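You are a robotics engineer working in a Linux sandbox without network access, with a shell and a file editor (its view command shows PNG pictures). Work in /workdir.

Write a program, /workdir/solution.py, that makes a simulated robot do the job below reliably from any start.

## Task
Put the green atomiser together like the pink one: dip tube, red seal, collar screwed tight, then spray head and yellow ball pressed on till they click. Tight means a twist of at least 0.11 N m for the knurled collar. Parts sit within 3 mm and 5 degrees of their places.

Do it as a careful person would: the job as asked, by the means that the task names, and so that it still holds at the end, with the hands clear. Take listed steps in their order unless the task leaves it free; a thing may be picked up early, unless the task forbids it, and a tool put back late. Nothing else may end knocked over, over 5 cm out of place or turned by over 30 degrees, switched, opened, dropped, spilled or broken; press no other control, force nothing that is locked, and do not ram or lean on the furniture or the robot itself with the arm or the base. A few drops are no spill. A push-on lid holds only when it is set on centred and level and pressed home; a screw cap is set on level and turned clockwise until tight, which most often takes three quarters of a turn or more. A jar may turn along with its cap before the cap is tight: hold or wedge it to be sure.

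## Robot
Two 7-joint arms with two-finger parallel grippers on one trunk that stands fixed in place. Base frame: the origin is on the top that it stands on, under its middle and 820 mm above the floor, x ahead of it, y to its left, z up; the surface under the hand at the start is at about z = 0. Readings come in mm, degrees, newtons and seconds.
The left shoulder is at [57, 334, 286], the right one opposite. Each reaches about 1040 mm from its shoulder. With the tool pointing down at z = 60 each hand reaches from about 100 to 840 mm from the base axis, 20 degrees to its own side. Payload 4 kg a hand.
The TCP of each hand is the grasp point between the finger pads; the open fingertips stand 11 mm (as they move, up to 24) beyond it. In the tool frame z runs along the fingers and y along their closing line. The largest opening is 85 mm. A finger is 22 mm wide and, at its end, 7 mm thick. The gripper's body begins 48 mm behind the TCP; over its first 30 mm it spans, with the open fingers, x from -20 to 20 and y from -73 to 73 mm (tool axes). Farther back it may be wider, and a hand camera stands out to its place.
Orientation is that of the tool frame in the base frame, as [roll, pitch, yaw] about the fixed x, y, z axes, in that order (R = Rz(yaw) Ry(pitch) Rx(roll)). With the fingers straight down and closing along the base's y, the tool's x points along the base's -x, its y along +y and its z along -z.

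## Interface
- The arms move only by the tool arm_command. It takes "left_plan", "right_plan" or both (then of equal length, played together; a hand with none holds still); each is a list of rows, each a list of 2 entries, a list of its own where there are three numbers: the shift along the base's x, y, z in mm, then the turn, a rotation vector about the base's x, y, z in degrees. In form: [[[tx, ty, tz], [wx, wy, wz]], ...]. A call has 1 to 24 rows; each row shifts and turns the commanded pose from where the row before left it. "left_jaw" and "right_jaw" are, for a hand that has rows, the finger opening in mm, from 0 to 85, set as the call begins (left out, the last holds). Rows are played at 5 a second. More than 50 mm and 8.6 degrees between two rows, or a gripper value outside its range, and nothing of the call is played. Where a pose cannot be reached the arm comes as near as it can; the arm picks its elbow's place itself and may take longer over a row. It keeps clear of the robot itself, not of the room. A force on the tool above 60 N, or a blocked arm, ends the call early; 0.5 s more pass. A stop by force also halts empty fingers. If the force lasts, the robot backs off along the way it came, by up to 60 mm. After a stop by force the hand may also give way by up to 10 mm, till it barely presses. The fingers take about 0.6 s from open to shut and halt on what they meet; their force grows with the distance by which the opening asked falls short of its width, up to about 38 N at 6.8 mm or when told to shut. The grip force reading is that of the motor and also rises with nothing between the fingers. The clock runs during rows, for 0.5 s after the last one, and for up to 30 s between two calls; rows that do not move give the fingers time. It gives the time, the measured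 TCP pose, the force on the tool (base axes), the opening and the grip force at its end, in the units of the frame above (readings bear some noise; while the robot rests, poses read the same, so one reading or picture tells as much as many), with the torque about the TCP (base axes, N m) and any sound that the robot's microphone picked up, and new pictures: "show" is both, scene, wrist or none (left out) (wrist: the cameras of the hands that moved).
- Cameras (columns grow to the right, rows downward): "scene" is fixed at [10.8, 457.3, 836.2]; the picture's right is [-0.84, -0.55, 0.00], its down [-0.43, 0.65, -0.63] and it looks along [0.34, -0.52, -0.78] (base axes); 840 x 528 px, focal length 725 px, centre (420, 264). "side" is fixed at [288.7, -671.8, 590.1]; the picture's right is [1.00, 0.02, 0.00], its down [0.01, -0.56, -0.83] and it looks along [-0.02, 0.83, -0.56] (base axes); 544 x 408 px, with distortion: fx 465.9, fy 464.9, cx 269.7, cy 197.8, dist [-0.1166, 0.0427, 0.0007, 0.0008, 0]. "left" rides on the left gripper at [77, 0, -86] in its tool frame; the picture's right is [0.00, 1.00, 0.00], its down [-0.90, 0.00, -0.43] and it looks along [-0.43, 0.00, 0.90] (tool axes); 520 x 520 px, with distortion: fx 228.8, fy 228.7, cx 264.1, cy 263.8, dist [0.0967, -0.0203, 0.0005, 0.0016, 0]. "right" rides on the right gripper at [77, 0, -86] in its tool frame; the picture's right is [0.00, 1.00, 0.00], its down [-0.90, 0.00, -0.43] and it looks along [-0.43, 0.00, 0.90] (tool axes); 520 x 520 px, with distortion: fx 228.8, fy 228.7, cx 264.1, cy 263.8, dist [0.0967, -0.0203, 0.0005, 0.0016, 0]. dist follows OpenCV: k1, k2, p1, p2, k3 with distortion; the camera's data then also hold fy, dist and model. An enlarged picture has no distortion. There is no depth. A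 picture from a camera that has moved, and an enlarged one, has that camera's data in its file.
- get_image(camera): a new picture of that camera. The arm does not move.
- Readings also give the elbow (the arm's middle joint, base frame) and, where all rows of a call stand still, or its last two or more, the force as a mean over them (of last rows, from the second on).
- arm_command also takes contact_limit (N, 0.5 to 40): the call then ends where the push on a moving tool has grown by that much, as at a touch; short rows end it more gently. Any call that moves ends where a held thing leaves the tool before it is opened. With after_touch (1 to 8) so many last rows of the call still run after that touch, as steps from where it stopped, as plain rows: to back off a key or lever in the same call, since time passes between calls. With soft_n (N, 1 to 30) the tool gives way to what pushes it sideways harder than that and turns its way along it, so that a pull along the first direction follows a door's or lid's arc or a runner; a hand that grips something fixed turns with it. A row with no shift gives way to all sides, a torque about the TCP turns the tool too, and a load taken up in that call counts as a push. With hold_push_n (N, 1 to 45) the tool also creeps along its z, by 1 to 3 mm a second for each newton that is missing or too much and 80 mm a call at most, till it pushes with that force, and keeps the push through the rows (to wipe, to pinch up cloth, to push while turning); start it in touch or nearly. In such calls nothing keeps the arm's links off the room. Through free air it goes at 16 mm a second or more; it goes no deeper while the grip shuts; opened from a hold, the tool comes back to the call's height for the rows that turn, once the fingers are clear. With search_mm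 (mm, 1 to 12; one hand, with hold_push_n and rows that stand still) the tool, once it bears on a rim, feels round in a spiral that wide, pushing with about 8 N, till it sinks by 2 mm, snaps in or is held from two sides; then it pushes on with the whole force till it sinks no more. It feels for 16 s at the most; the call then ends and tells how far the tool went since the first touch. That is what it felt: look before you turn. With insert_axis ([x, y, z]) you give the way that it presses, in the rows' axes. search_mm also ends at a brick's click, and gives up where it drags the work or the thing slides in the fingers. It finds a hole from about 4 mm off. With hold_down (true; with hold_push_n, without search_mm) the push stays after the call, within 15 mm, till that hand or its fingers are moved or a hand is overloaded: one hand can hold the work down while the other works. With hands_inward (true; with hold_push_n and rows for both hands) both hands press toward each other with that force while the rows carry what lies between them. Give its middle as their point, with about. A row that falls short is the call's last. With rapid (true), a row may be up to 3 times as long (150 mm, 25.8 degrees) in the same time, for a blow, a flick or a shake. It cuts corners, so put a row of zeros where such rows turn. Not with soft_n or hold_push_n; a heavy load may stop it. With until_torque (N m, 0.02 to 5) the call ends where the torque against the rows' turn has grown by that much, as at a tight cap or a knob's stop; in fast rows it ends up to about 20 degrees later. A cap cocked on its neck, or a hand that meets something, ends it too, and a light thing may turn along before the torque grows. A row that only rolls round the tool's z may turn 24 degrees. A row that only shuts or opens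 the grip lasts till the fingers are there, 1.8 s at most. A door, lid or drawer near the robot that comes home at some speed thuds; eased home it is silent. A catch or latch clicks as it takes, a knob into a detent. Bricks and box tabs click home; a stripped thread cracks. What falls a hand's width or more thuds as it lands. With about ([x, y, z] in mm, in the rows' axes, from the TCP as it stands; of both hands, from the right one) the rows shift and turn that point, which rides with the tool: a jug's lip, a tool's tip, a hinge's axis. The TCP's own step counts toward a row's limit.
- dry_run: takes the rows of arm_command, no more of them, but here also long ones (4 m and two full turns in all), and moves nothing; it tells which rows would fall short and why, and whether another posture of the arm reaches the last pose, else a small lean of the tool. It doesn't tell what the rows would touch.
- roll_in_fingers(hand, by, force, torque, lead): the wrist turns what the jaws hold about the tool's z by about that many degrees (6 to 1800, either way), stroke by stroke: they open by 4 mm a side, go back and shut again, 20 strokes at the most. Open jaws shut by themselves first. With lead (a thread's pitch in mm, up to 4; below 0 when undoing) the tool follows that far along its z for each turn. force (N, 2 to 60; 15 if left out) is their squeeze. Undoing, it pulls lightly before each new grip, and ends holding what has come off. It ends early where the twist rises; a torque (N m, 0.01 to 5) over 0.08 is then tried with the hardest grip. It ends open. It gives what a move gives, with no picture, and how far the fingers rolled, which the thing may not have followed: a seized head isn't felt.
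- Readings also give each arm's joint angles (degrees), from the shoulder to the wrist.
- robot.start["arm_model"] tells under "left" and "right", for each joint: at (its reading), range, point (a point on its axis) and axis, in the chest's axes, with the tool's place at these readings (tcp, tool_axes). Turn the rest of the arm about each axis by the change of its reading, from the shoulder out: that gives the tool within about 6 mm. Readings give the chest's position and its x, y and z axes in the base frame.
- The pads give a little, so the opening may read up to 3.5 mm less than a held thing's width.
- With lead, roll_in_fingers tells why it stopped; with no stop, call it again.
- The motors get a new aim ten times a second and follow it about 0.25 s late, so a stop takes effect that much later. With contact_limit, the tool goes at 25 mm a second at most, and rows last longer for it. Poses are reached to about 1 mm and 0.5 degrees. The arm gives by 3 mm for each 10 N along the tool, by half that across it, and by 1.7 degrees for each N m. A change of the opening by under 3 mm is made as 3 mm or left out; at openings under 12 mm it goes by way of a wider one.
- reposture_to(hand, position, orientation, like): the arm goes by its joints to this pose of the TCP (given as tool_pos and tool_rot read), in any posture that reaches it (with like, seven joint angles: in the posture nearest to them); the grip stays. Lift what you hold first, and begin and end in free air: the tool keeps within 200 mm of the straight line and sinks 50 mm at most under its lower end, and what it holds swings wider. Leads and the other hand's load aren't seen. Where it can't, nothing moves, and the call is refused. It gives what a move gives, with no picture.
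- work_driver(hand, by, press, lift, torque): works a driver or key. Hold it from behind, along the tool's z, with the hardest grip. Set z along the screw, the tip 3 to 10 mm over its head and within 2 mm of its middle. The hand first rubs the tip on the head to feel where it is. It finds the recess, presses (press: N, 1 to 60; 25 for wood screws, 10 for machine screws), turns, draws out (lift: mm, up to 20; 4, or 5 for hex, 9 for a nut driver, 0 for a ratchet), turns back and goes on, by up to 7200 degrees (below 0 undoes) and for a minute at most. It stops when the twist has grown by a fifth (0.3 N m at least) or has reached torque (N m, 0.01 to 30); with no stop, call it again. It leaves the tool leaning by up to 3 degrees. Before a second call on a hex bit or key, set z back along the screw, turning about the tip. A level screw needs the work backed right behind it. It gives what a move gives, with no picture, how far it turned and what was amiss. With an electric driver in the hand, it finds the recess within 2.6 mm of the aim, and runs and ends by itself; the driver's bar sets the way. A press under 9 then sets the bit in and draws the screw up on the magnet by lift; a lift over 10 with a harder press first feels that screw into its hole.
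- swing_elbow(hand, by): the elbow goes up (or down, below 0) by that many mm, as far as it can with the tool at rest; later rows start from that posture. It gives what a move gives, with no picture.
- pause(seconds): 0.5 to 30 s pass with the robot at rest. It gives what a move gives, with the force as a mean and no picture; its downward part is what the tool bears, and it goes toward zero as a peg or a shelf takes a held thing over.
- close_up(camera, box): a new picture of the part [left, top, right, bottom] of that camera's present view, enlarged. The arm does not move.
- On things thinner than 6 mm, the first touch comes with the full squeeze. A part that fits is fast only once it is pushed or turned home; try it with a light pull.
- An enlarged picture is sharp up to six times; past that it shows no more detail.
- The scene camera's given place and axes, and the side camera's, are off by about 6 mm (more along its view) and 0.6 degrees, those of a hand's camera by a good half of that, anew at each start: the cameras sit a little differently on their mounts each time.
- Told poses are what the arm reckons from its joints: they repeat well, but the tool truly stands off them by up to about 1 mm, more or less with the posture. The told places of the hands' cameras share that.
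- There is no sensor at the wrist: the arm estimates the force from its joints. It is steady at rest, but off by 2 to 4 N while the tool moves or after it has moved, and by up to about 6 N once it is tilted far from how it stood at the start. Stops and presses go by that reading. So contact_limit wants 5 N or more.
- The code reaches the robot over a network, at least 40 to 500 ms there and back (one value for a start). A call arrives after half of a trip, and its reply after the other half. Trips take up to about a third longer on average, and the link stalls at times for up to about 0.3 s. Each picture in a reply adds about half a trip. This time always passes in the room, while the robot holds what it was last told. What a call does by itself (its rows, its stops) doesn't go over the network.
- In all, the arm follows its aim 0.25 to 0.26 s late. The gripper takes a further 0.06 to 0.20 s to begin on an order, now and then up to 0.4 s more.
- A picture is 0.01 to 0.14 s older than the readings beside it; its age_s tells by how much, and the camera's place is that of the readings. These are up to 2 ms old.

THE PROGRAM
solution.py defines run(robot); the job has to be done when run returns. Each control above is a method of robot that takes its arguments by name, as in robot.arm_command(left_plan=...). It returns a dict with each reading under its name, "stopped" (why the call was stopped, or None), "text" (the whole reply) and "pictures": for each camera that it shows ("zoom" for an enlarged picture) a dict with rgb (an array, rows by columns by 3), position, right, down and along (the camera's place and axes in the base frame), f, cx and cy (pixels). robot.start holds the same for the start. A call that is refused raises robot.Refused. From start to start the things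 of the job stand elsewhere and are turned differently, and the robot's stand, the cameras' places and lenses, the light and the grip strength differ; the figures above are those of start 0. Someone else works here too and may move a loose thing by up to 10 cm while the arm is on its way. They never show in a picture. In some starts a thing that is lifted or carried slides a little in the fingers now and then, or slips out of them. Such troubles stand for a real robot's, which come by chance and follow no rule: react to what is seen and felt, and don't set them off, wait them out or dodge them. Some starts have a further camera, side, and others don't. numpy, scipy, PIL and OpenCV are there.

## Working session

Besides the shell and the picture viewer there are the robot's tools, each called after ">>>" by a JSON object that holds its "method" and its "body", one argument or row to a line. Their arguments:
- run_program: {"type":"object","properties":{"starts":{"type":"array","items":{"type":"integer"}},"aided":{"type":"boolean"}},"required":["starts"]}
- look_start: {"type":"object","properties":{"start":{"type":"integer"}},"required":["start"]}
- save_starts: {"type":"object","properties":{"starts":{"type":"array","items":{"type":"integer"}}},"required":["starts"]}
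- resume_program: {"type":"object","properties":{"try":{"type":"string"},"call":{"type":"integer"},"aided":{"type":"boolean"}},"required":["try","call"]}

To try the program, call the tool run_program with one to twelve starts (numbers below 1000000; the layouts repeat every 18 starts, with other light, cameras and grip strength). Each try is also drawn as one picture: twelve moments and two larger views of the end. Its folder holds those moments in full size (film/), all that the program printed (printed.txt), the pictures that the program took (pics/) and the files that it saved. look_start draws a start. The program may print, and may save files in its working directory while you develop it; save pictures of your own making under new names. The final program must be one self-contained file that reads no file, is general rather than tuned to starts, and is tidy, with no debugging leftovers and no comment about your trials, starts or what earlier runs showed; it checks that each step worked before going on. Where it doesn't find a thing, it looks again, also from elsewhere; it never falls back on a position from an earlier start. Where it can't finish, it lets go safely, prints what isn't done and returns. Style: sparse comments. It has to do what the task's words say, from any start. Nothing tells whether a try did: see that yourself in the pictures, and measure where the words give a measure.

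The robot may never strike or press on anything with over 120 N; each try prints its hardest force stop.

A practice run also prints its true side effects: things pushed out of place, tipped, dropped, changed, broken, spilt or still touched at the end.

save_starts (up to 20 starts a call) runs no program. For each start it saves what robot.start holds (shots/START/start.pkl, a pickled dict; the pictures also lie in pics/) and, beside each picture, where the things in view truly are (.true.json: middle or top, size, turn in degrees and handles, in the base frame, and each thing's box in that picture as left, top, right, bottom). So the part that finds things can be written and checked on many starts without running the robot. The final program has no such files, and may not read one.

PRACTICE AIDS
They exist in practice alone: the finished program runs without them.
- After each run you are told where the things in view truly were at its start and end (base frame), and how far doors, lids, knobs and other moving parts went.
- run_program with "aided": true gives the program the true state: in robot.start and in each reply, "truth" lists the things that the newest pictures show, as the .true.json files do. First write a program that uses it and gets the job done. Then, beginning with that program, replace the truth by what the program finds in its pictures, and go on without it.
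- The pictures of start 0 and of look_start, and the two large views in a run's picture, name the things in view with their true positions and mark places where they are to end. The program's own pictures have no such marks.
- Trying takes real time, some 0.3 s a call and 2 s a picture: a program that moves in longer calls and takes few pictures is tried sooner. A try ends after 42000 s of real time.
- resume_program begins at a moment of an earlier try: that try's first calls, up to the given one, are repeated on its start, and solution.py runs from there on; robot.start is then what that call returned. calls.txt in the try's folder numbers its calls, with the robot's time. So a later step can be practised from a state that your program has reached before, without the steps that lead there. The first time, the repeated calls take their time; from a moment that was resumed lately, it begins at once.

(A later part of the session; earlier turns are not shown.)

>>> {"method": "run_program", "body": {
  "starts": [0,2,5,6,7,8],
  "aided": true
}}

```text
start 0: the program ran to its end; ended at 404 s after 247 calls; force stops 0; side effects: atomiser bottle tipped; picture: runs/044_start0/film.png
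truly, at the start (base frame, mm): dip tube middle [385.0, 125.0, 56.0], turned -98.0 degrees; neck seal middle [370.0, 203.0, 26.0], turned -98.0 degrees; knurled collar middle [282.0, 189.0, 21.0], turned -98.0 degrees; spray head middle [279.0, -168.0, 26.0], turned -98.0 degrees; squeeze ball middle [226.0, -235.0, 36.0], turned -98.0 degrees; roller heater lid middle [574.0, 302.0, 102.0], turned to -0.0 degrees (shut 0.0, open 95.0); nail lamp button middle [530.0, -186.0, 109.0], slid to -0.0 (shut 0.0, open 3.0); toothbrush charger plug middle [632.0, -275.0, 260.0], turned -98.0 degrees; nail lamp plug middle [658.0, -77.0, 260.0], turned -98.0 degrees; roller heater plug middle [714.0, 349.0, 260.0], turned -98.0 degrees; wax warmer plug middle [684.0, 121.0, 260.0], turned -98.0 degrees; ring box middle [562.0, -287.0, 497.0], turned -96.0 degrees; roller heater switch middle [495.0, 237.0, 28.0], turned to -0.0 degrees (shut 0.0, open 50.0); hair dryer switch middle [410.0, 372.0, 48.0], turned to -0.0 degrees (shut 0.0, open 50.0); finished pink atomiser middle [330.0, -246.0, 92.0], turned -98.0 degrees; nail lamp middle [517.0, -129.0, 53.0], turned -98.0 degrees
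truly, at the end (base frame, mm): dip tube middle [311.0, 44.0, 37.0], turned 2.0 degrees; neck seal middle [311.0, 62.0, 37.0], turned -178.0 degrees; knurled collar middle [310.0, 61.0, 38.0], turned -177.0 degrees; spray head middle [279.0, -168.0, 26.0], turned -98.0 degrees; squeeze ball middle [226.0, -235.0, 36.0], turned -98.0 degrees; lavender oil bottle pump middle [317.0, -602.0, 157.0], slid to -0.0 (shut 0.0, open 14.0); oil diffuser lid middle [459.0, -606.0, 108.0], turned to -0.0 degrees (shut 0.0, open 100.0); lavender oil bottle middle [323.0, -603.0, 67.0], turned -98.0 degrees; diffuser button middle [388.0, -596.0, 21.0], slid to -0.0 (shut 0.0, open 3.0); hot roller middle [425.0, 428.0, 30.0], turned 82.0 degrees; curling wand switch middle [229.0, -404.0, 44.0], turned to -0.0 degrees (shut 0.0, open 50.0); oil diffuser middle [456.0, -605.0, 45.0], turned -98.0 degrees; curling wand middle [221.0, -504.0, 18.0], turned -98.0 degrees; rechargeable cell middle [333.0, -419.0, 8.0], turned -78.0 degrees; hair dryer switch middle [410.0, 372.0, 48.0], turned to -0.0 degrees (shut 0.0, open 50.0); sprung minus contact middle [455.0, -444.0, 24.0], slid to -0.0 (shut 0.0, open 4.0)
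truly, parts that move: roller heater lid turns from 0 (shut) to 95 (open) degrees: -0 at the start, -0 to -0 on the way, -0 at the end; nail lamp button slides from 0 (shut) to 3 (open) mm: -0 at the start, -0 to -0 on the way, -0 at the end; roller heater switch turns from 0 (shut) to 50 (open) degrees: -0 at the start, -0 to -0 on the way, -0 at the end; hair dryer switch turns from 0 (shut) to 50 (open) degrees: -0 at the start, -0 to -0 on the way, -0 at the end; ring box lid turns from 0 (shut) to 115 (open) degrees: -0 at the start, -0 to -0 on the way, -0 at the end; cleaner start button slides from 0 (shut) to 3 (open) mm: -0 at the start, -0 to -0 on the way, -0 at the end; ultrasonic cleaner lid turns from 0 (shut) to 100 (open) degrees: -0 at the start, -0 to -0 on the way, -0 at the end; lavender oil bottle pump slides from 0 (shut) to 14 (open) mm: -0 at the start, -0 to -0 on the way, -0 at the end
Starting over: test drop.
Starting over: the dip tube had fallen over and now lies in the open.
Starting over: test drop.
Starting over: test drop.
Stopped: the collar is not tight. Not done: collar, spray head, ball.

start 2: the program ran to its end; ended at 133 s after 65 calls; force stops 0; side effects: none; picture: runs/044_start2/film.png
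truly, at the start (base frame, mm): dip tube middle [310.0, 241.0, 56.0], turned -77.0 degrees; neck seal middle [269.0, 309.0, 26.0], turned -77.0 degrees; knurled collar middle [192.0, 266.0, 21.0], turned -77.0 degrees; spray head middle [313.0, -71.0, 26.0], turned -77.0 degrees; squeeze ball middle [286.0, -152.0, 36.0], turned -77.0 degrees; roller heater plug middle [542.0, 565.0, 260.0], turned -77.0 degrees; wax warmer plug middle [593.0, 341.0, 260.0], turned -77.0 degrees; hair dryer plug middle [524.0, 643.0, 260.0], turned -77.0 degrees; roller heater lid middle [426.0, 473.0, 102.0], turned to -0.0 degrees (shut 0.0, open 95.0); make-up lamp switch middle [657.0, 58.0, 375.0], turned to 50.0 degrees (shut 0.0, open 50.0); nail lamp button middle [554.0, -1.0, 109.0], slid to -0.0 (shut 0.0, open 3.0); wax warmer cord middle [576.0, 349.0, 83.0]; roller heater cord middle [525.0, 571.0, 82.0]; green atomiser bottle middle [305.0, 15.0, 49.0], turned -77.0 degrees; nail lamp plug middle [637.0, 146.0, 260.0], turned -77.0 degrees; ring box middle [619.0, -85.0, 497.0], turned -76.0 degrees
truly, at the end (base frame, mm): dip tube middle [279.0, 144.0, 25.0], turned -46.0 degrees; neck seal middle [269.0, 309.0, 26.0], turned -77.0 degrees; knurled collar middle [192.0, 266.0, 21.0], turned -77.0 degrees; spray head middle [313.0, -71.0, 26.0], turned -77.0 degrees; squeeze ball middle [286.0, -152.0, 36.0], turned -77.0 degrees; roller heater lid middle [426.0, 473.0, 102.0], turned to -0.0 degrees (shut 0.0, open 95.0); roller heater plug middle [542.0, 565.0, 260.0], turned -77.0 degrees; lavender oil bottle pump middle [499.0, -464.0, 157.0], slid to -0.0 (shut 0.0, open 14.0); hair dryer plug middle [524.0, 643.0, 260.0], turned -77.0 degrees; ultrasonic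 cleaner lid middle [354.0, 708.0, 99.0], turned to -0.0 degrees (shut 0.0, open 100.0); hair dryer switch middle [248.0, 482.0, 48.0], turned to -0.0 degrees (shut 0.0, open 50.0); hot roller middle [243.0, 539.0, 30.0], turned 103.0 degrees; hair dryer cord middle [441.0, 626.0, 56.0]; cleaner start button middle [295.0, 643.0, 25.0], slid to -0.0 (shut 0.0, open 3.0); roller heater middle [427.0, 473.0, 35.0], turned -77.0 degrees; roller heater cord middle [525.0, 571.0, 82.0]
truly, parts that move: roller heater lid turns from 0 (shut) to 95 (open) degrees: -0 at the start, -0 to -0 on the way, -0 at the end; make-up lamp switch turns from 0 (shut) to 50 (open) degrees: 50 at the start, 50 to 50 on the way, 50 at the end; nail lamp button slides from 0 (shut) to 3 (open) mm: -0 at the start, -0 to -0 on the way, -0 at the end; hair dryer switch turns from 0 (shut) to 50 (open) degrees: -0 at the start, -0 to -0 on the way, -0 at the end; ultrasonic cleaner lid turns from 0 (shut) to 100 (open) degrees: -0 at the start, -0 to -0 on the way, -0 at the end; cleaner start button slides from 0 (shut) to 3 (open) mm: -0 at the start, -0 to -0 on the way, -0 at the end; lavender oil bottle pump slides from 0 (shut) to 14 (open) mm: -0 at the start, -0 to -0 on the way, -0 at the end; wax heat dial turns from 0 (shut) to 140 (open) degrees: 0 at the start, 0 to 0 on the way, 0 at the end
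Starting over: test drop.
Stopped: the dip tube is out of reach. Not done: dip tube, seal, collar, spray head, ball.

start 5: the program ran to its end; ended at 1096 s after 501 calls; force stops 0; side effects: none; picture: runs/044_start5/film.png
truly, at the start (base frame, mm): dip tube middle [297.0, 178.0, 56.0], turned -92.0 degrees; neck seal middle [275.0, 254.0, 26.0], turned -92.0 degrees; knurled collar middle [189.0, 232.0, 21.0], turned -92.0 degrees; spray head middle [219.0, -124.0, 26.0], turned -92.0 degrees; squeeze ball middle [172.0, -196.0, 36.0], turned -92.0 degrees; wax warmer plug middle [596.0, 201.0, 260.0], turned -92.0 degrees; roller heater plug middle [605.0, 431.0, 260.0], turned -92.0 degrees; roller heater lid middle [469.0, 371.0, 102.0], turned to -0.0 degrees (shut 0.0, open 95.0); nail lamp button middle [471.0, -119.0, 109.0], slid to -0.0 (shut 0.0, open 3.0); ring box middle [512.0, -217.0, 497.0], turned -91.0 degrees; toothbrush charger plug middle [580.0, -198.0, 260.0], turned -92.0 degrees; nail lamp plug middle [588.0, 1.0, 260.0], turned -92.0 degrees; ring box lid middle [511.0, -217.0, 519.0], turned to -0.0 degrees (shut 0.0, open 115.0); wax warmer cord middle [582.0, 213.0, 83.0]; roller heater switch middle [397.0, 299.0, 28.0], turned to -0.0 degrees (shut 0.0, open 50.0); roller heater middle [470.0, 371.0, 35.0], turned -92.0 degrees
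truly, at the end (base frame, mm): dip tube middle [233.0, -39.0, 72.0], turned -76.0 degrees; neck seal middle [233.0, -40.0, 90.0], turned -111.0 degrees; knurled collar middle [233.0, -39.0, 86.0], turned -117.0 degrees; spray head middle [243.0, -88.0, 25.0], turned -90.0 degrees; squeeze ball middle [172.0, -196.0, 36.0], turned -92.0 degrees; lavender oil bottle pump middle [297.0, -553.0, 157.0], slid to -0.0 (shut 0.0, open 14.0); oil diffuser lid middle [438.0, -543.0, 108.0], turned to -0.0 degrees (shut 0.0, open 100.0); lavender oil bottle middle [303.0, -553.0, 67.0], turned -92.0 degrees; ultrasonic cleaner lid middle [461.0, 617.0, 99.0], turned to -0.0 degrees (shut 0.0, open 100.0); hot roller middle [309.0, 483.0, 30.0], turned 88.0 degrees; diffuser button middle [367.0, -540.0, 21.0], slid to -0.0 (shut 0.0, open 3.0); hair dryer switch middle [300.0, 426.0, 48.0], turned to -0.0 degrees (shut 0.0, open 50.0); cleaner start button middle [387.0, 570.0, 25.0], slid to -0.0 (shut 0.0, open 3.0); oil diffuser middle [436.0, -543.0, 45.0], turned -92.0 degrees; roller heater lid middle [469.0, 371.0, 102.0], turned to -0.0 degrees (shut 0.0, open 95.0); hair dryer middle [281.0, 394.0, 36.0], turned -92.0 degrees
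truly, parts that move: roller heater lid turns from 0 (shut) to 95 (open) degrees: -0 at the start, -0 to -0 on the way, -0 at the end; nail lamp button slides from 0 (shut) to 3 (open) mm: -0 at the start, -0 to -0 on the way, -0 at the end; ring box lid turns from 0 (shut) to 115 (open) degrees: -0 at the start, -0 to -0 on the way, -0 at the end; roller heater switch turns from 0 (shut) to 50 (open) degrees: -0 at the start, -0 to -0 on the way, -0 at the end; hair dryer switch turns from 0 (shut) to 50 (open) degrees: -0 at the start, -0 to -0 on the way, -0 at the end; ultrasonic cleaner lid turns from 0 (shut) to 100 (open) degrees: -0 at the start, -0 to -0 on the way, -0 at the end; cleaner start button slides from 0 (shut) to 3 (open) mm: -0 at the start, -0 to -0 on the way, -0 at the end; wax heat dial turns from 0 (shut) to 140 (open) degrees: 0 at the start, 0 to 0 on the way, 0 at the end
Starting over: test drop.
Starting over: the fingers did not close on the dip tube.
Starting over: the dip tube slipped out of the fingers.
Starting over: test drop.
Starting over: test drop.
Starting over: test drop.
Starting over: the fingers met something beside the spray head.
Starting over: the fingers met something beside the spray head.
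Starting over: the fingers met something beside the spray head.
Starting over: the fingers met something beside the spray head.
Starting over: the fingers met something beside the spray head.
Starting over: the fingers met something beside the spray head.
Starting over: the fingers met something beside the spray head.
Starting over: the fingers met something beside the spray head.
Starting over: the fingers met something beside the spray head.
Starting over: the fingers met something beside the spray head.
Starting over: the fingers met something beside the spray head.
Starting over: the fingers met something beside the spray head.
Starting over: the fingers met something beside the spray head.
Starting over: the fingers met something beside the spray head.
Stopped: too many tries. Not done: spray head, ball.

start 6: the program ran to its end; ended at 240 s after 128 calls; force stops 0; side effects: none; picture: runs/044_start6/film.png
truly, at the start (base frame, mm): dip tube middle [336.0, 196.0, 56.0], turned -87.0 degrees; neck seal middle [307.0, 270.0, 26.0], turned -87.0 degrees; knurled collar middle [223.0, 240.0, 21.0], turned -87.0 degrees; spray head middle [286.0, -112.0, 26.0], turned -87.0 degrees; squeeze ball middle [246.0, -188.0, 36.0], turned -87.0 degrees; wax warmer plug middle [631.0, 247.0, 260.0], turned -87.0 degrees; roller heater plug middle [618.0, 477.0, 260.0], turned -87.0 degrees; roller heater lid middle [489.0, 405.0, 102.0], turned to -0.0 degrees (shut 0.0, open 95.0); nail lamp button middle [536.0, -84.0, 109.0], slid to -0.0 (shut 0.0, open 3.0); nail lamp plug middle [642.0, 47.0, 260.0], turned -87.0 degrees; green atomiser bottle middle [293.0, -27.0, 49.0], turned -87.0 degrees; hair dryer plug middle [614.0, 557.0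, 260.0], turned -87.0 degrees; finished pink atomiser middle [351.0, -179.0, 92.0], turned -87.0 degrees; ring box middle [586.0, -177.0, 497.0], turned -85.0 degrees; toothbrush charger plug middle [653.0, -152.0, 260.0], turned -87.0 degrees; nail lamp middle [513.0, -30.0, 53.0], turned -87.0 degrees
truly, at the end (base frame, mm): dip tube middle [233.0, 86.0, 19.0], turned -70.0 degrees; neck seal middle [307.0, 270.0, 26.0], turned -87.0 degrees; knurled collar middle [223.0, 240.0, 21.0], turned -87.0 degrees; spray head middle [286.0, -112.0, 26.0], turned -87.0 degrees; squeeze ball middle [246.0, -188.0, 36.0], turned -87.0 degrees; lavender oil bottle pump middle [404.0, -531.0, 157.0], slid to -0.0 (shut 0.0, open 14.0); lavender oil bottle middle [410.0, -531.0, 67.0], turned -87.0 degrees; ultrasonic cleaner lid middle [457.0, 648.0, 99.0], turned to -0.0 degrees (shut 0.0, open 100.0); hair dryer switch middle [315.0, 443.0, 48.0], turned to -0.0 degrees (shut 0.0, open 50.0); hot roller middle [319.0, 501.0, 30.0], turned 93.0 degrees; cleaner start button middle [388.0, 594.0, 25.0], slid to -0.0 (shut 0.0, open 3.0); roller heater lid middle [489.0, 405.0, 102.0], turned to -0.0 degrees (shut 0.0, open 95.0); oil diffuser lid middle [544.0, -509.0, 108.0], turned to -0.0 degrees (shut 0.0, open 100.0); hair dryer middle [299.0, 409.0, 36.0], turned -87.0 degrees; hair dryer plug middle [614.0, 557.0, 260.0], turned -87.0 degrees; curling wand middle [291.0, -452.0, 18.0], turned -87.0 degrees
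truly, parts that move: roller heater lid turns from 0 (shut) to 95 (open) degrees: -0 at the start, -0 to -0 on the way, -0 at the end; nail lamp button slides from 0 (shut) to 3 (open) mm: -0 at the start, -0 to -0 on the way, -0 at the end; hair dryer switch turns from 0 (shut) to 50 (open) degrees: -0 at the start, -0 to -0 on the way, -0 at the end; ring box lid turns from 0 (shut) to 115 (open) degrees: -0 at the start, -0 to -0 on the way, -0 at the end; ultrasonic cleaner lid turns from 0 (shut) to 100 (open) degrees: -0 at the start, -0 to -0 on the way, -0 at the end; cleaner start button slides from 0 (shut) to 3 (open) mm: -0 at the start, -0 to -0 on the way, -0 at the end; lavender oil bottle pump slides from 0 (shut) to 14 (open) mm: -0 at the start, -0 to -0 on the way, -0 at the end; oil diffuser lid turns from 0 (shut) to 100 (open) degrees: -0 at the start, -0 to -0 on the way, -0 at the end
Starting over: test drop.
Starting over: the dip tube had fallen over and now lies in the open.
Starting over: the dip tube slipped out of the fingers.
Stopped: the dip tube is out of reach. Not done: dip tube, seal, collar, spray head, ball.

start 7: the program ran to its end; ended at 436 s after 219 calls; force stops 0; side effects: none; picture: runs/044_start7/film.png
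truly, at the start (base frame, mm): dip tube middle [390.0, 101.0, 56.0], turned -102.0 degrees; neck seal middle [381.0, 180.0, 26.0], turned -102.0 degrees; knurled collar middle [293.0, 173.0, 21.0], turned -102.0 degrees; spray head middle [262.0, -183.0, 26.0], turned -102.0 degrees; squeeze ball middle [203.0, -246.0, 36.0], turned -102.0 degrees; wax heat dial middle [451.0, 63.0, 40.0], turned to 0.0 degrees (shut 0.0, open 140.0); roller heater lid middle [593.0, 262.0, 102.0], turned to -0.0 degrees (shut 0.0, open 95.0); make-up lamp switch middle [628.0, -211.0, 375.0], turned to 50.0 degrees (shut 0.0, open 50.0); ring box middle [534.0, -324.0, 497.0], turned -101.0 degrees; roller heater switch middle [509.0, 203.0, 28.0], turned to -0.0 degrees (shut 0.0, open 50.0); wax warmer middle [537.0, 44.0, 38.0], turned -102.0 degrees; nail lamp plug middle [647.0, -123.0, 260.0], turned -102.0 degrees; nail lamp button middle [510.0, -221.0, 109.0], slid to -0.0 (shut 0.0, open 3.0); hair dryer switch middle [435.0, 345.0, 48.0], turned to -0.0 degrees (shut 0.0, open 50.0); hair dryer middle [411.0, 316.0, 36.0], turned -102.0 degrees; toothbrush charger plug middle [605.0, -318.0, 260.0], turned -102.0 degrees
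truly, at the end (base frame, mm): dip tube middle [320.0, 23.0, 21.0], turned -100.0 degrees; neck seal middle [381.0, 180.0, 26.0], turned -102.0 degrees; knurled collar middle [293.0, 173.0, 21.0], turned -102.0 degrees; spray head middle [262.0, -183.0, 26.0], turned -102.0 degrees; squeeze ball middle [203.0, -246.0, 36.0], turned -102.0 degrees; lavender oil bottle pump middle [266.0, -619.0, 157.0], slid to -0.0 (shut 0.0, open 14.0); oil diffuser lid middle [407.0, -634.0, 108.0], turned to -0.0 degrees (shut 0.0, open 100.0); oil diffuser plug middle [544.0, -602.0, 260.0], turned -102.0 degrees; lavender oil bottle middle [272.0, -620.0, 67.0], turned -102.0 degrees; diffuser button middle [336.0, -619.0, 21.0], slid to -0.0 (shut 0.0, open 3.0); sprung minus contact middle [416.0, -472.0, 24.0], slid to -0.0 (shut 0.0, open 4.0); oil diffuser middle [404.0, -633.0, 45.0], turned -102.0 degrees; oil diffuser cord middle [532.0, -588.0, 83.0]; rechargeable cell middle [296.0, -437.0, 8.0], turned -82.0 degrees; battery charger middle [428.0, -475.0, 14.0], turned -102.0 degrees; curling wand plug middle [586.0, -406.0, 260.0], turned -102.0 degrees
truly, parts that move: wax heat dial turns from 0 (shut) to 140 (open) degrees: 0 at the start, 0 to 0 on the way, 0 at the end; roller heater lid turns from 0 (shut) to 95 (open) degrees: -0 at the start, -0 to -0 on the way, -0 at the end; make-up lamp switch turns from 0 (shut) to 50 (open) degrees: 50 at the start, 50 to 50 on the way, 50 at the end; roller heater switch turns from 0 (shut) to 50 (open) degrees: -0 at the start, -0 to -0 on the way, -0 at the end; nail lamp button slides from 0 (shut) to 3 (open) mm: -0 at the start, -0 to -0 on the way, -0 at the end; hair dryer switch turns from 0 (shut) to 50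 (open) degrees: -0 at the start, -0 to -0 on the way, -0 at the end; cleaner start button slides from 0 (shut) to 3 (open) mm: -0 at the start, -0 to -0 on the way, -0 at the end; ultrasonic cleaner lid turns from 0 (shut) to 100 (open) degrees: -0 at the start, -0 to -0 on the way, -0 at the end
Starting over: test drop.
Starting over: the dip tube slipped out of the fingers.
Starting over: the dip tube had fallen over and now lies in the open.
Starting over: the dip tube slipped out of the fingers.
Starting over: the dip tube slipped out of the fingers.
Starting over: the dip tube had fallen over and now lies in the open.
Stopped: the dip tube is out of reach. Not done: dip tube, seal, collar, spray head, ball.

start 8: the program ran to its end; ended at 1067 s after 528 calls; force stops 0; side effects: none; picture: runs/044_start8/film.png
truly, at the start (base frame, mm): dip tube middle [333.0, 169.0, 56.0], turned -89.0 degrees; neck seal middle [307.0, 243.0, 26.0], turned -89.0 degrees; knurled collar middle [222.0, 217.0, 21.0], turned -89.0 degrees; spray head middle [273.0, -137.0, 26.0], turned -89.0 degrees; squeeze ball middle [230.0, -212.0, 36.0], turned -89.0 degrees; wax warmer plug middle [630.0, 209.0, 260.0], turned -89.0 degrees; make-up lamp switch middle [635.0, -80.0, 375.0], turned to 50.0 degrees (shut 0.0, open 50.0); nail lamp button middle [524.0, -118.0, 109.0], slid to -0.0 (shut 0.0, open 3.0); toothbrush charger plug middle [638.0, -190.0, 260.0], turned -89.0 degrees; nail lamp plug middle [634.0, 10.0, 260.0], turned -89.0 degrees; roller heater lid middle [494.0, 372.0, 102.0], turned to -0.0 degrees (shut 0.0, open 95.0); wax heat dial middle [401.0, 145.0, 40.0], turned to 0.0 degrees (shut 0.0, open 140.0); finished pink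 atomiser middle [335.0, -206.0, 92.0], turned -89.0 degrees; green atomiser bottle middle [282.0, -52.0, 49.0], turned -89.0 degrees; wax warmer middle [489.0, 147.0, 38.0], turned -89.0 degrees; roller heater switch middle [425.0, 296.0, 28.0], turned to -0.0 degrees (shut 0.0, open 50.0)
truly, at the end (base frame, mm): dip tube middle [281.0, -52.0, 72.0], turned -152.0 degrees; neck seal middle [282.0, -51.0, 90.0], turned -112.0 degrees; knurled collar middle [282.0, -52.0, 86.0], turned -132.0 degrees; spray head middle [277.0, -52.0, 118.0], turned -89.0 degrees; squeeze ball middle [281.0, -51.0, 147.0], turned 141.0 degrees; lavender oil bottle pump middle [376.0, -560.0, 157.0], slid to -0.0 (shut 0.0, open 14.0); lavender oil bottle middle [382.0, -560.0, 67.0], turned -89.0 degrees; ultrasonic cleaner lid middle [471.0, 617.0, 99.0], turned to -0.0 degrees (shut 0.0, open 100.0); oil diffuser lid middle [516.0, -543.0, 108.0], turned to -0.0 degrees (shut 0.0, open 100.0); hot roller middle [327.0, 474.0, 30.0], turned 91.0 degrees; hair dryer switch middle [321.0, 417.0, 48.0], turned to -0.0 degrees (shut 0.0, open 50.0); cleaner start button middle [400.0, 565.0, 25.0], slid to -0.0 (shut 0.0, open 3.0); diffuser button middle [445.0, -544.0, 21.0], slid to -0.0 (shut 0.0, open 3.0); curling wand middle [265.0, -478.0, 18.0], turned -89.0 degrees; hair dryer middle [305.0, 383.0, 36.0], turned -89.0 degrees; curling wand switch middle [259.0, -378.0, 44.0], turned to -0.0 degrees (shut 0.0, open 50.0)
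truly, parts that move: make-up lamp switch turns from 0 (shut) to 50 (open) degrees: 50 at the start, 50 to 50 on the way, 50 at the end; nail lamp button slides from 0 (shut) to 3 (open) mm: -0 at the start, -0 to -0 on the way, -0 at the end; roller heater lid turns from 0 (shut) to 95 (open) degrees: -0 at the start, -0 to -0 on the way, -0 at the end; wax heat dial turns from 0 (shut) to 140 (open) degrees: 0 at the start, 0 to 0 on the way, 0 at the end; roller heater switch turns from 0 (shut) to 50 (open) degrees: -0 at the start, -0 to -0 on the way, -0 at the end; ultrasonic cleaner lid turns from 0 (shut) to 100 (open) degrees: -0 at the start, -0 to -0 on the way, -0 at the end; hair dryer switch turns from 0 (shut) to 50 (open) degrees: -0 at the start, -0 to -0 on the way, -0 at the end; cleaner start button slides from 0 (shut) to 3 (open) mm: -0 at the start, -0 to -0 on the way, -0 at the end
Starting over: test drop.
Starting over: the dip tube had fallen over and now lies in the open.
Starting over: test drop.
Starting over: test drop.
Starting over: test drop.
Starting over: the spray head had fallen over and now lies in the open.
Starting over: the spray head has been stood up.
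Starting over: test drop.
Starting over: the ball had fallen over and now lies in the open.
Starting over: the ball has been stood up.
The atomiser is put together.
```

```bash
cd /workdir && ls && wc -l main.py && python3 sm.py '044*' | head -120
```

```text
arm0.py
arm1.py
base.py
data.py
det.py
dev.py
dev2.py
drop.py
ex.sh
exp1.py
exp2.py
exp20.py
exp21.py
exp22.py
exp23.py
exp3.py
exp30.py
exp31.py
exp32.py
exp4.py
exp40.py
exp41.py
exp42.py
exp43.py
exp44.py
exp45.py
exp46.py
exp47.py
exp48.py
exp49.py
exp5.py
exp6.py
expc.py
explib.py
fit0.py
fk.py
how1.py
how2.py
lg.sh
lg2.py
lib0.py
log.txt
main.py
main_v1.py
main_v2.py
main_v3.py
main_v4.py
mk.py
mountR8.npy
pics
runs
sheet.py
shots
sm.py
solution.py
start0
t1.py
t10.py
t11.py
t12.py
t13.py
t2.py
t20.py
t3.py
t30.py
t31.py
t4.py
t40.py
t41.py
t42.py
t5.py
t6.py
t7.py
t8.py
t9.py
t_insp.py
t_ly.py
t_sp.py
v
vlib.py
1052 main.py
## 044_start0 ['#247', '404s']
 M[6.8,-1.7,-6.2] M[-4.2,0.3,6.3] .38 .29 .28 .93 .74
  dip: .80 rg12.0 <DROP dip tube 0.8 [318.6 -43.  214.3]> thud@-2 <Starting over: test drop.> .20 .24
  dip:
  dip: z21.3 l-40,40 .74 rg11.6 T42.7 <Starting over: the dip tube had fallen over and now lies in the open.> .28 .09
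  dip:
  dip: z21.4 l-57,8 .73 rg11.6 set_o .66 H(4.4,0.1,34.2 l-38,1 .52) T115.0 drop_ z86.3 l0,0 .64 .98
  seal: .99 rg19.2 <DROP seal 0.34 [345.5 103.  214.4]> thud@-2 <Starting over: test drop.> .96 .98 push_ z101.6 l-0,1 .94 z87.7 l-0,0 .69 .82
  coll: .89 rg29.6 <DROP collar 0.69 [292.7  -7.  213.3]> thud@-2 <Starting over: test drop.> .90
  coll: .87 lg29.3 set_o .82 H(-0.3,-0.1,26.3 l0,0 .98) T109.6 screw REACH r0 r0 r0 r0 r0 r0 r0 r0 <Stopped: the collar is not tight. Not done: collar, spray head, ball.>
   T p tube [300,-85,72] y70 t0; k seal [300,-84,90] y-111 t0; collar [302,-85,135] y-138 t0; y head [279,-168,26] y-98 t0; e ball [226,-235,36] y-98 t0; bottle [301,-85,49] y-98 t0
## 044_start2 ['#65', '132s']
 M[-2.8,1.3,-4.2] M[-1.1,-0.8,-2.5] .97 .77
  dip: .86 rg11.8 <DROP dip tube 0.26 [313.3 181.  214.6]> thud@0 <Starting over: test drop.> .19 .21
  dip:
  dip: dryX dryX <Stopped: the dip tube is out of reach. Not done: dip tube, seal, collar, spray head, ball.>
   T p tube [279,144,25] y-46 t103; k seal [269,309,26] y-77 t0; collar [192,266,21] y-77 t0; y head [313,-71,26] y-77 t0; e ball [286,-152,36] y-77 t0; bottle [305,15,49] y-77 t0
## 044_start5 ['#501', '1096s']
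 M[0.6,-2.1,-2.2] M[2.7,0.6,-5.7] .99 .89
  dip: .82 rg12.0 <DROP dip tube 0.79 [246.3   4.5 214.3]> thud@-1 <Starting over: test drop.> .16 .32
  dip:
  dip: z21.1 l46,-33 .83 lg0.0 <Starting over: the fingers did not close on the dip tube.> .08 .19 .09 .07 .16 .21
  dip:
  dip: z20.1 l34,-46 .77 lg3.6 T42.9 <Starting over: the dip tube slipped out of the fingers.> .28 .29
  dip:
  dip: z20.4 l-57,2 .82 rg11.6 set_o {stopped in row 12 (right hand): the arm was blocked (upper arm on something outside); the } .99 H(5.1,0.0,33.5 l-38,-1 .75) T114.2 drop_ {stopped in row 6 (right hand): the arm was blocked (upper arm on something outside); the c} z85.9 l-0,-0 .74 .99
  seal: .98 rg19.6 <DROP seal 0.47 [252.1 117.7 213.5]> thud@0 <Starting over: test drop.> {stopped in row 6 (right hand): the arm was blocked (upper arm on something outside); the c} .96 .98 push_ z100.8 l1,-0 .95 {stopped in row 1 (right hand): the held thing left the tool; the commanded pose is now the} z87.5 l-0,-0 .73 .87
  coll: .85 rg30.0 <DROP collar 0.41 [214.9 119.6 214.7]> thud@0 <Starting over: test drop.> .88
  coll: .89 rg29.5 set_o .82 H(0.1,-0.5,26.8 l0,-0 .97) T110.4 screw r500 r470! r2! z77.2 l-0,-0 .86 .91
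  spra: .88 lg18.1 <DROP spray head 0.36 [219.7 -93.3 216.1]> thud@3 <Starting over: test drop.> .24
  spra:
  spra: z21.1 l57,0 .89 T48.1 <Starting over: the fingers met something beside the spray head.> .30
  spra:
  spra: T75.3 z21.1 l57,0 .87 T77.4 <Starting over: the fingers met something beside the spray head.> .46
  spra:
  spra: z21.1 l57,0 .88 T48.0 <Starting over: the fingers met something beside the spray head.> .33
  spra:
  spra: z21.1 l57,0 .86 T77.6 <Starting over: the fingers met something beside the spray head.> .20
  spra:
  spra: z21.3 l57,0 .89 T47.9 <Starting over: the fingers met something beside the spray head.> .49
  spra:
  spra: z21.2 l57,0 .88 T48.1 <Starting over: the fingers met something beside the spray head.> .22
  spra:
  spra: T78.5 z21.1 l57,0 .87 T77.6 <Starting over: the fingers met something beside the spray head.> .25
  spra:
  spra: z21.0 l57,0 .87 T48.2 <Starting over: the fingers met something beside the spray head.> .48
  spra:
  spra: z21.1 l57,0 .87 T76.3 <Starting over: the fingers met something beside the spray head.> .27
  spra:
  spra: z21.2 l57,0 .89 T47.9 <Starting over: the fingers met something beside the spray head.> .21
  spra:
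  spra: z20.9 l57,0 .90 T47.7 <Starting over: the fingers met something beside the spray head.> .45
  spra:
  spra: z21.1 l57,0 .86 T74.4 <Starting over: the fingers met something beside the spray head.> .21
  spra:
  spra: z20.9 l57,0 .89 T47.8 <Starting over: the fingers met something beside the spray head.> .28
  spra:
  spra: z20.9 l57,0 .88 T76.6 <Starting over: the fingers met something beside the spray head.> <Stopped: too many tries. Not done: spray head, ball.>
   T p tube [233,-38,72] y-76 t1; k seal [233,-38,90] y-111 t1; collar [233,-38,87] y-117 t1; y head [243,-88,25] y-89 t90; e ball [172,-196,36] y-92 t0; bottle [233,-38,49] y-92 t1
## 044_start6 ['#128', '240s']
 M[0.9,-1.9,-0.7] M[0.9,2.0,-4.9] .97 .80
  dip: .81 rg11.9 <DROP dip tube 0.98 [296.9 -19.  214. ]> thud@1 <Starting over: test drop.> z84.9 l-3,4 .33 z89.4 l-20,1 .50 .16 .16 .19 .24
  dip:
  dip: z16.5 l37,-42 .51 lg3.5 T42.2 <Starting over: the dip tube had fallen over and now lies in the open.> .23 .19
  dip:
  dip: z21.2 l-57,-2 .82 rg11.6 set_o thud@2 <Starting over: the dip tube slipped out of the fingers.> .20 .25
  dip:
  dip: dryX dryX <Stopped: the dip tube is out of reach. Not done: dip tube, seal, collar, spray head, ball.>
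   T p tube [233,86,19] y-70 t82; k seal [307,270,26] y-87 t0; collar [223,240,21] y-87 t0; y head [286,-112,26] y-87 t0; e ball [246,-188,36] y-87 t0; bottle [293,-27,49] y-87 t0
## 044_start7 ['#219', '436s']
 M[2.6,-2.8,-1.6] M[-5.6,0.4,3.9] .28 .96 .80
  dip: .80 rg11.5 <DROP dip tube 0.09 [385.6  79.4 212.5]> thud@-1 <Starting over: test drop.> .12 .11
  dip:
  dip: z21.5 l-8,-56 .82 rg11.5 thud@-1 <Starting over: the dip tube slipped out of the fingers.> .15 .20
  dip:
  dip: z21.0 l-43,-37 .75 rg11.8 T42.4 <Starting over: the dip tube had fallen over and now lies in the open.> .11 .24
  dip:
  dip: z22.1 l-56,11 .79 rg11.5 set_o .75 H(3.9,0.0,35.9 l-34,0 .76) <Starting over: the dip tube slipped out of the fingers.> {stopped in row 3 (right hand): the arm was blocked (upper arm on something outside); the c} z83.8 l-0,0 .39 z83.2 l-10,-1 .50 .21 .00 .13 .09 .18 .28
  dip:
  dip: z10.7 l37,-41 .83 lg11.5 thud@1 <Starting over: the dip tube slipped out of the fingers.> .23 .20
  dip:
  dip: z21.5 l-43,-36 .66 lg11.5 T41.8 <Starting over: the dip tube had fallen over and now lies in the open.> .12 .26
  dip:
  dip: dryX dryX <Stopped: the dip tube is out of reach. Not done: dip tube, seal, collar, spray head, ball.>
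   T p tube [320,23,21] y-100 t90; k seal [381,180,26] y-102 t0; collar [293,173,21] y-102 t0; y head [262,-183,26] y-102 t0; e ball [203,-246,36] y-102 t0; bottle [290,-103,49] y-102 t0
## 044_start8 ['#528', '1066s']
 M[3.6,-1.0,-0.3] M[-0.6,-4.9,-1.7] .97 .63
  dip: .73 rg11.9 <DROP dip tube 0.98 [286.1 -44.6 214.3]> thud@1 <Starting over: test drop.> z84.8 l0,3 .30 z89.6 l-21,0 .51 .20 .03 .26 .06 .22 .13 .28 .11 .20 .14 .18 .25 .00 .00 .25 .00 .19 .21 .20 .19 .11 .22 .16 .11 .08 .09 .26 .10
  dip:
  dip: z9.0 l9,-55 .82 lg11.6 T41.8 <Starting over: the dip tube had fallen over and now lies in the open.> .09 .07
  dip:
  dip: z22.4 l-57,-0 .82 rg11.6 set_o .69 H(3.9,0.3,34.5 l-35,-1 .75) drop_ z85.2 l-1,0 .65 .98
  seal: .96 rg19.7 <DROP seal 0.96 [285.4 -40.  216.5]> <Starting over: test drop.> z86.1 l-1,-0 .50 z87.3 l-0,-0 .44 .98 .99 push_ z101.7 l0,0 .94 z87.1 l-0,-0 .70 .92
  coll: .83 rg29.6 <DROP collar 0.67 [260.3  37.9 213.5]> thud@-1 <Starting over: test drop.> .88
  coll: .80 rg29.2 set_o .74 H(-0.7,-0.3,27.9 l0,-0 .97) T110.8 screw r500 r469! r2! z76.6 l-0,-0 .85 .88
  spra: .89 lg18.0 <DROP spray head 0.88 [281.8 -66.1 215. ]> thud@1 <Starting over: test drop.> z111.1 l-1,-0 .09 z104.1 l-10,10 .29 .23
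  spra:
  spra: z21.6 l-1,57 .93 lg18.0 T39.8 <Starting over: the spray head had fallen over and now lies in the open.> .22
  spra:
  spra: z20.9 l-57,-0 .88 rg18.0 H(-2.5,-0.4,23.8 l-37,-1 .96) T37.7 <Starting over: the spray head has been stood up.> .96
  spra: .85 rg18.0 set_o .84 H(-0.3,-0.4,26.4 l-0,-0 .92) T136.7 press snap@12 push_ z103.9 l1,-0 .94 strai .71 .00
  ball: .89 lg29.9 <DROP ball 0.78 [272.6 -84.4 216.4]> thud@3 <Starting over: test drop.> z122.6 l3,0 .19 z128.7 l0,0 .23 .59
  ball:
  ball: z18.8 l-13,53 .88 lg30.3 T43.6 <Starting over: the ball had fallen over and now lies in the open.> .53
  ball:
  ball: z25.9 l-57,-0 .88 rg30.3 H(18.4,-0.8,39.2 l-39,0 .84) T53.2 <Starting over: the ball has been stood up.> .00
  ball: .96 rg30.3 set_o .94 H(0.4,-0.2,43.2 l-1,-0 .99) T167.9 press snap@29 push_ z123.9 l1,0 .98 strai .63 <The atomiser is put together.>
   T p tube [281,-52,72] y-152 t0; k seal [282,-51,90] y-112 t0; collar [282,-52,86] y-132 t0; y head [277,-52,118] y-89 t0; e ball [281,-51,147] y141 t0; bottle [282,-52,49] y-89 t0
```

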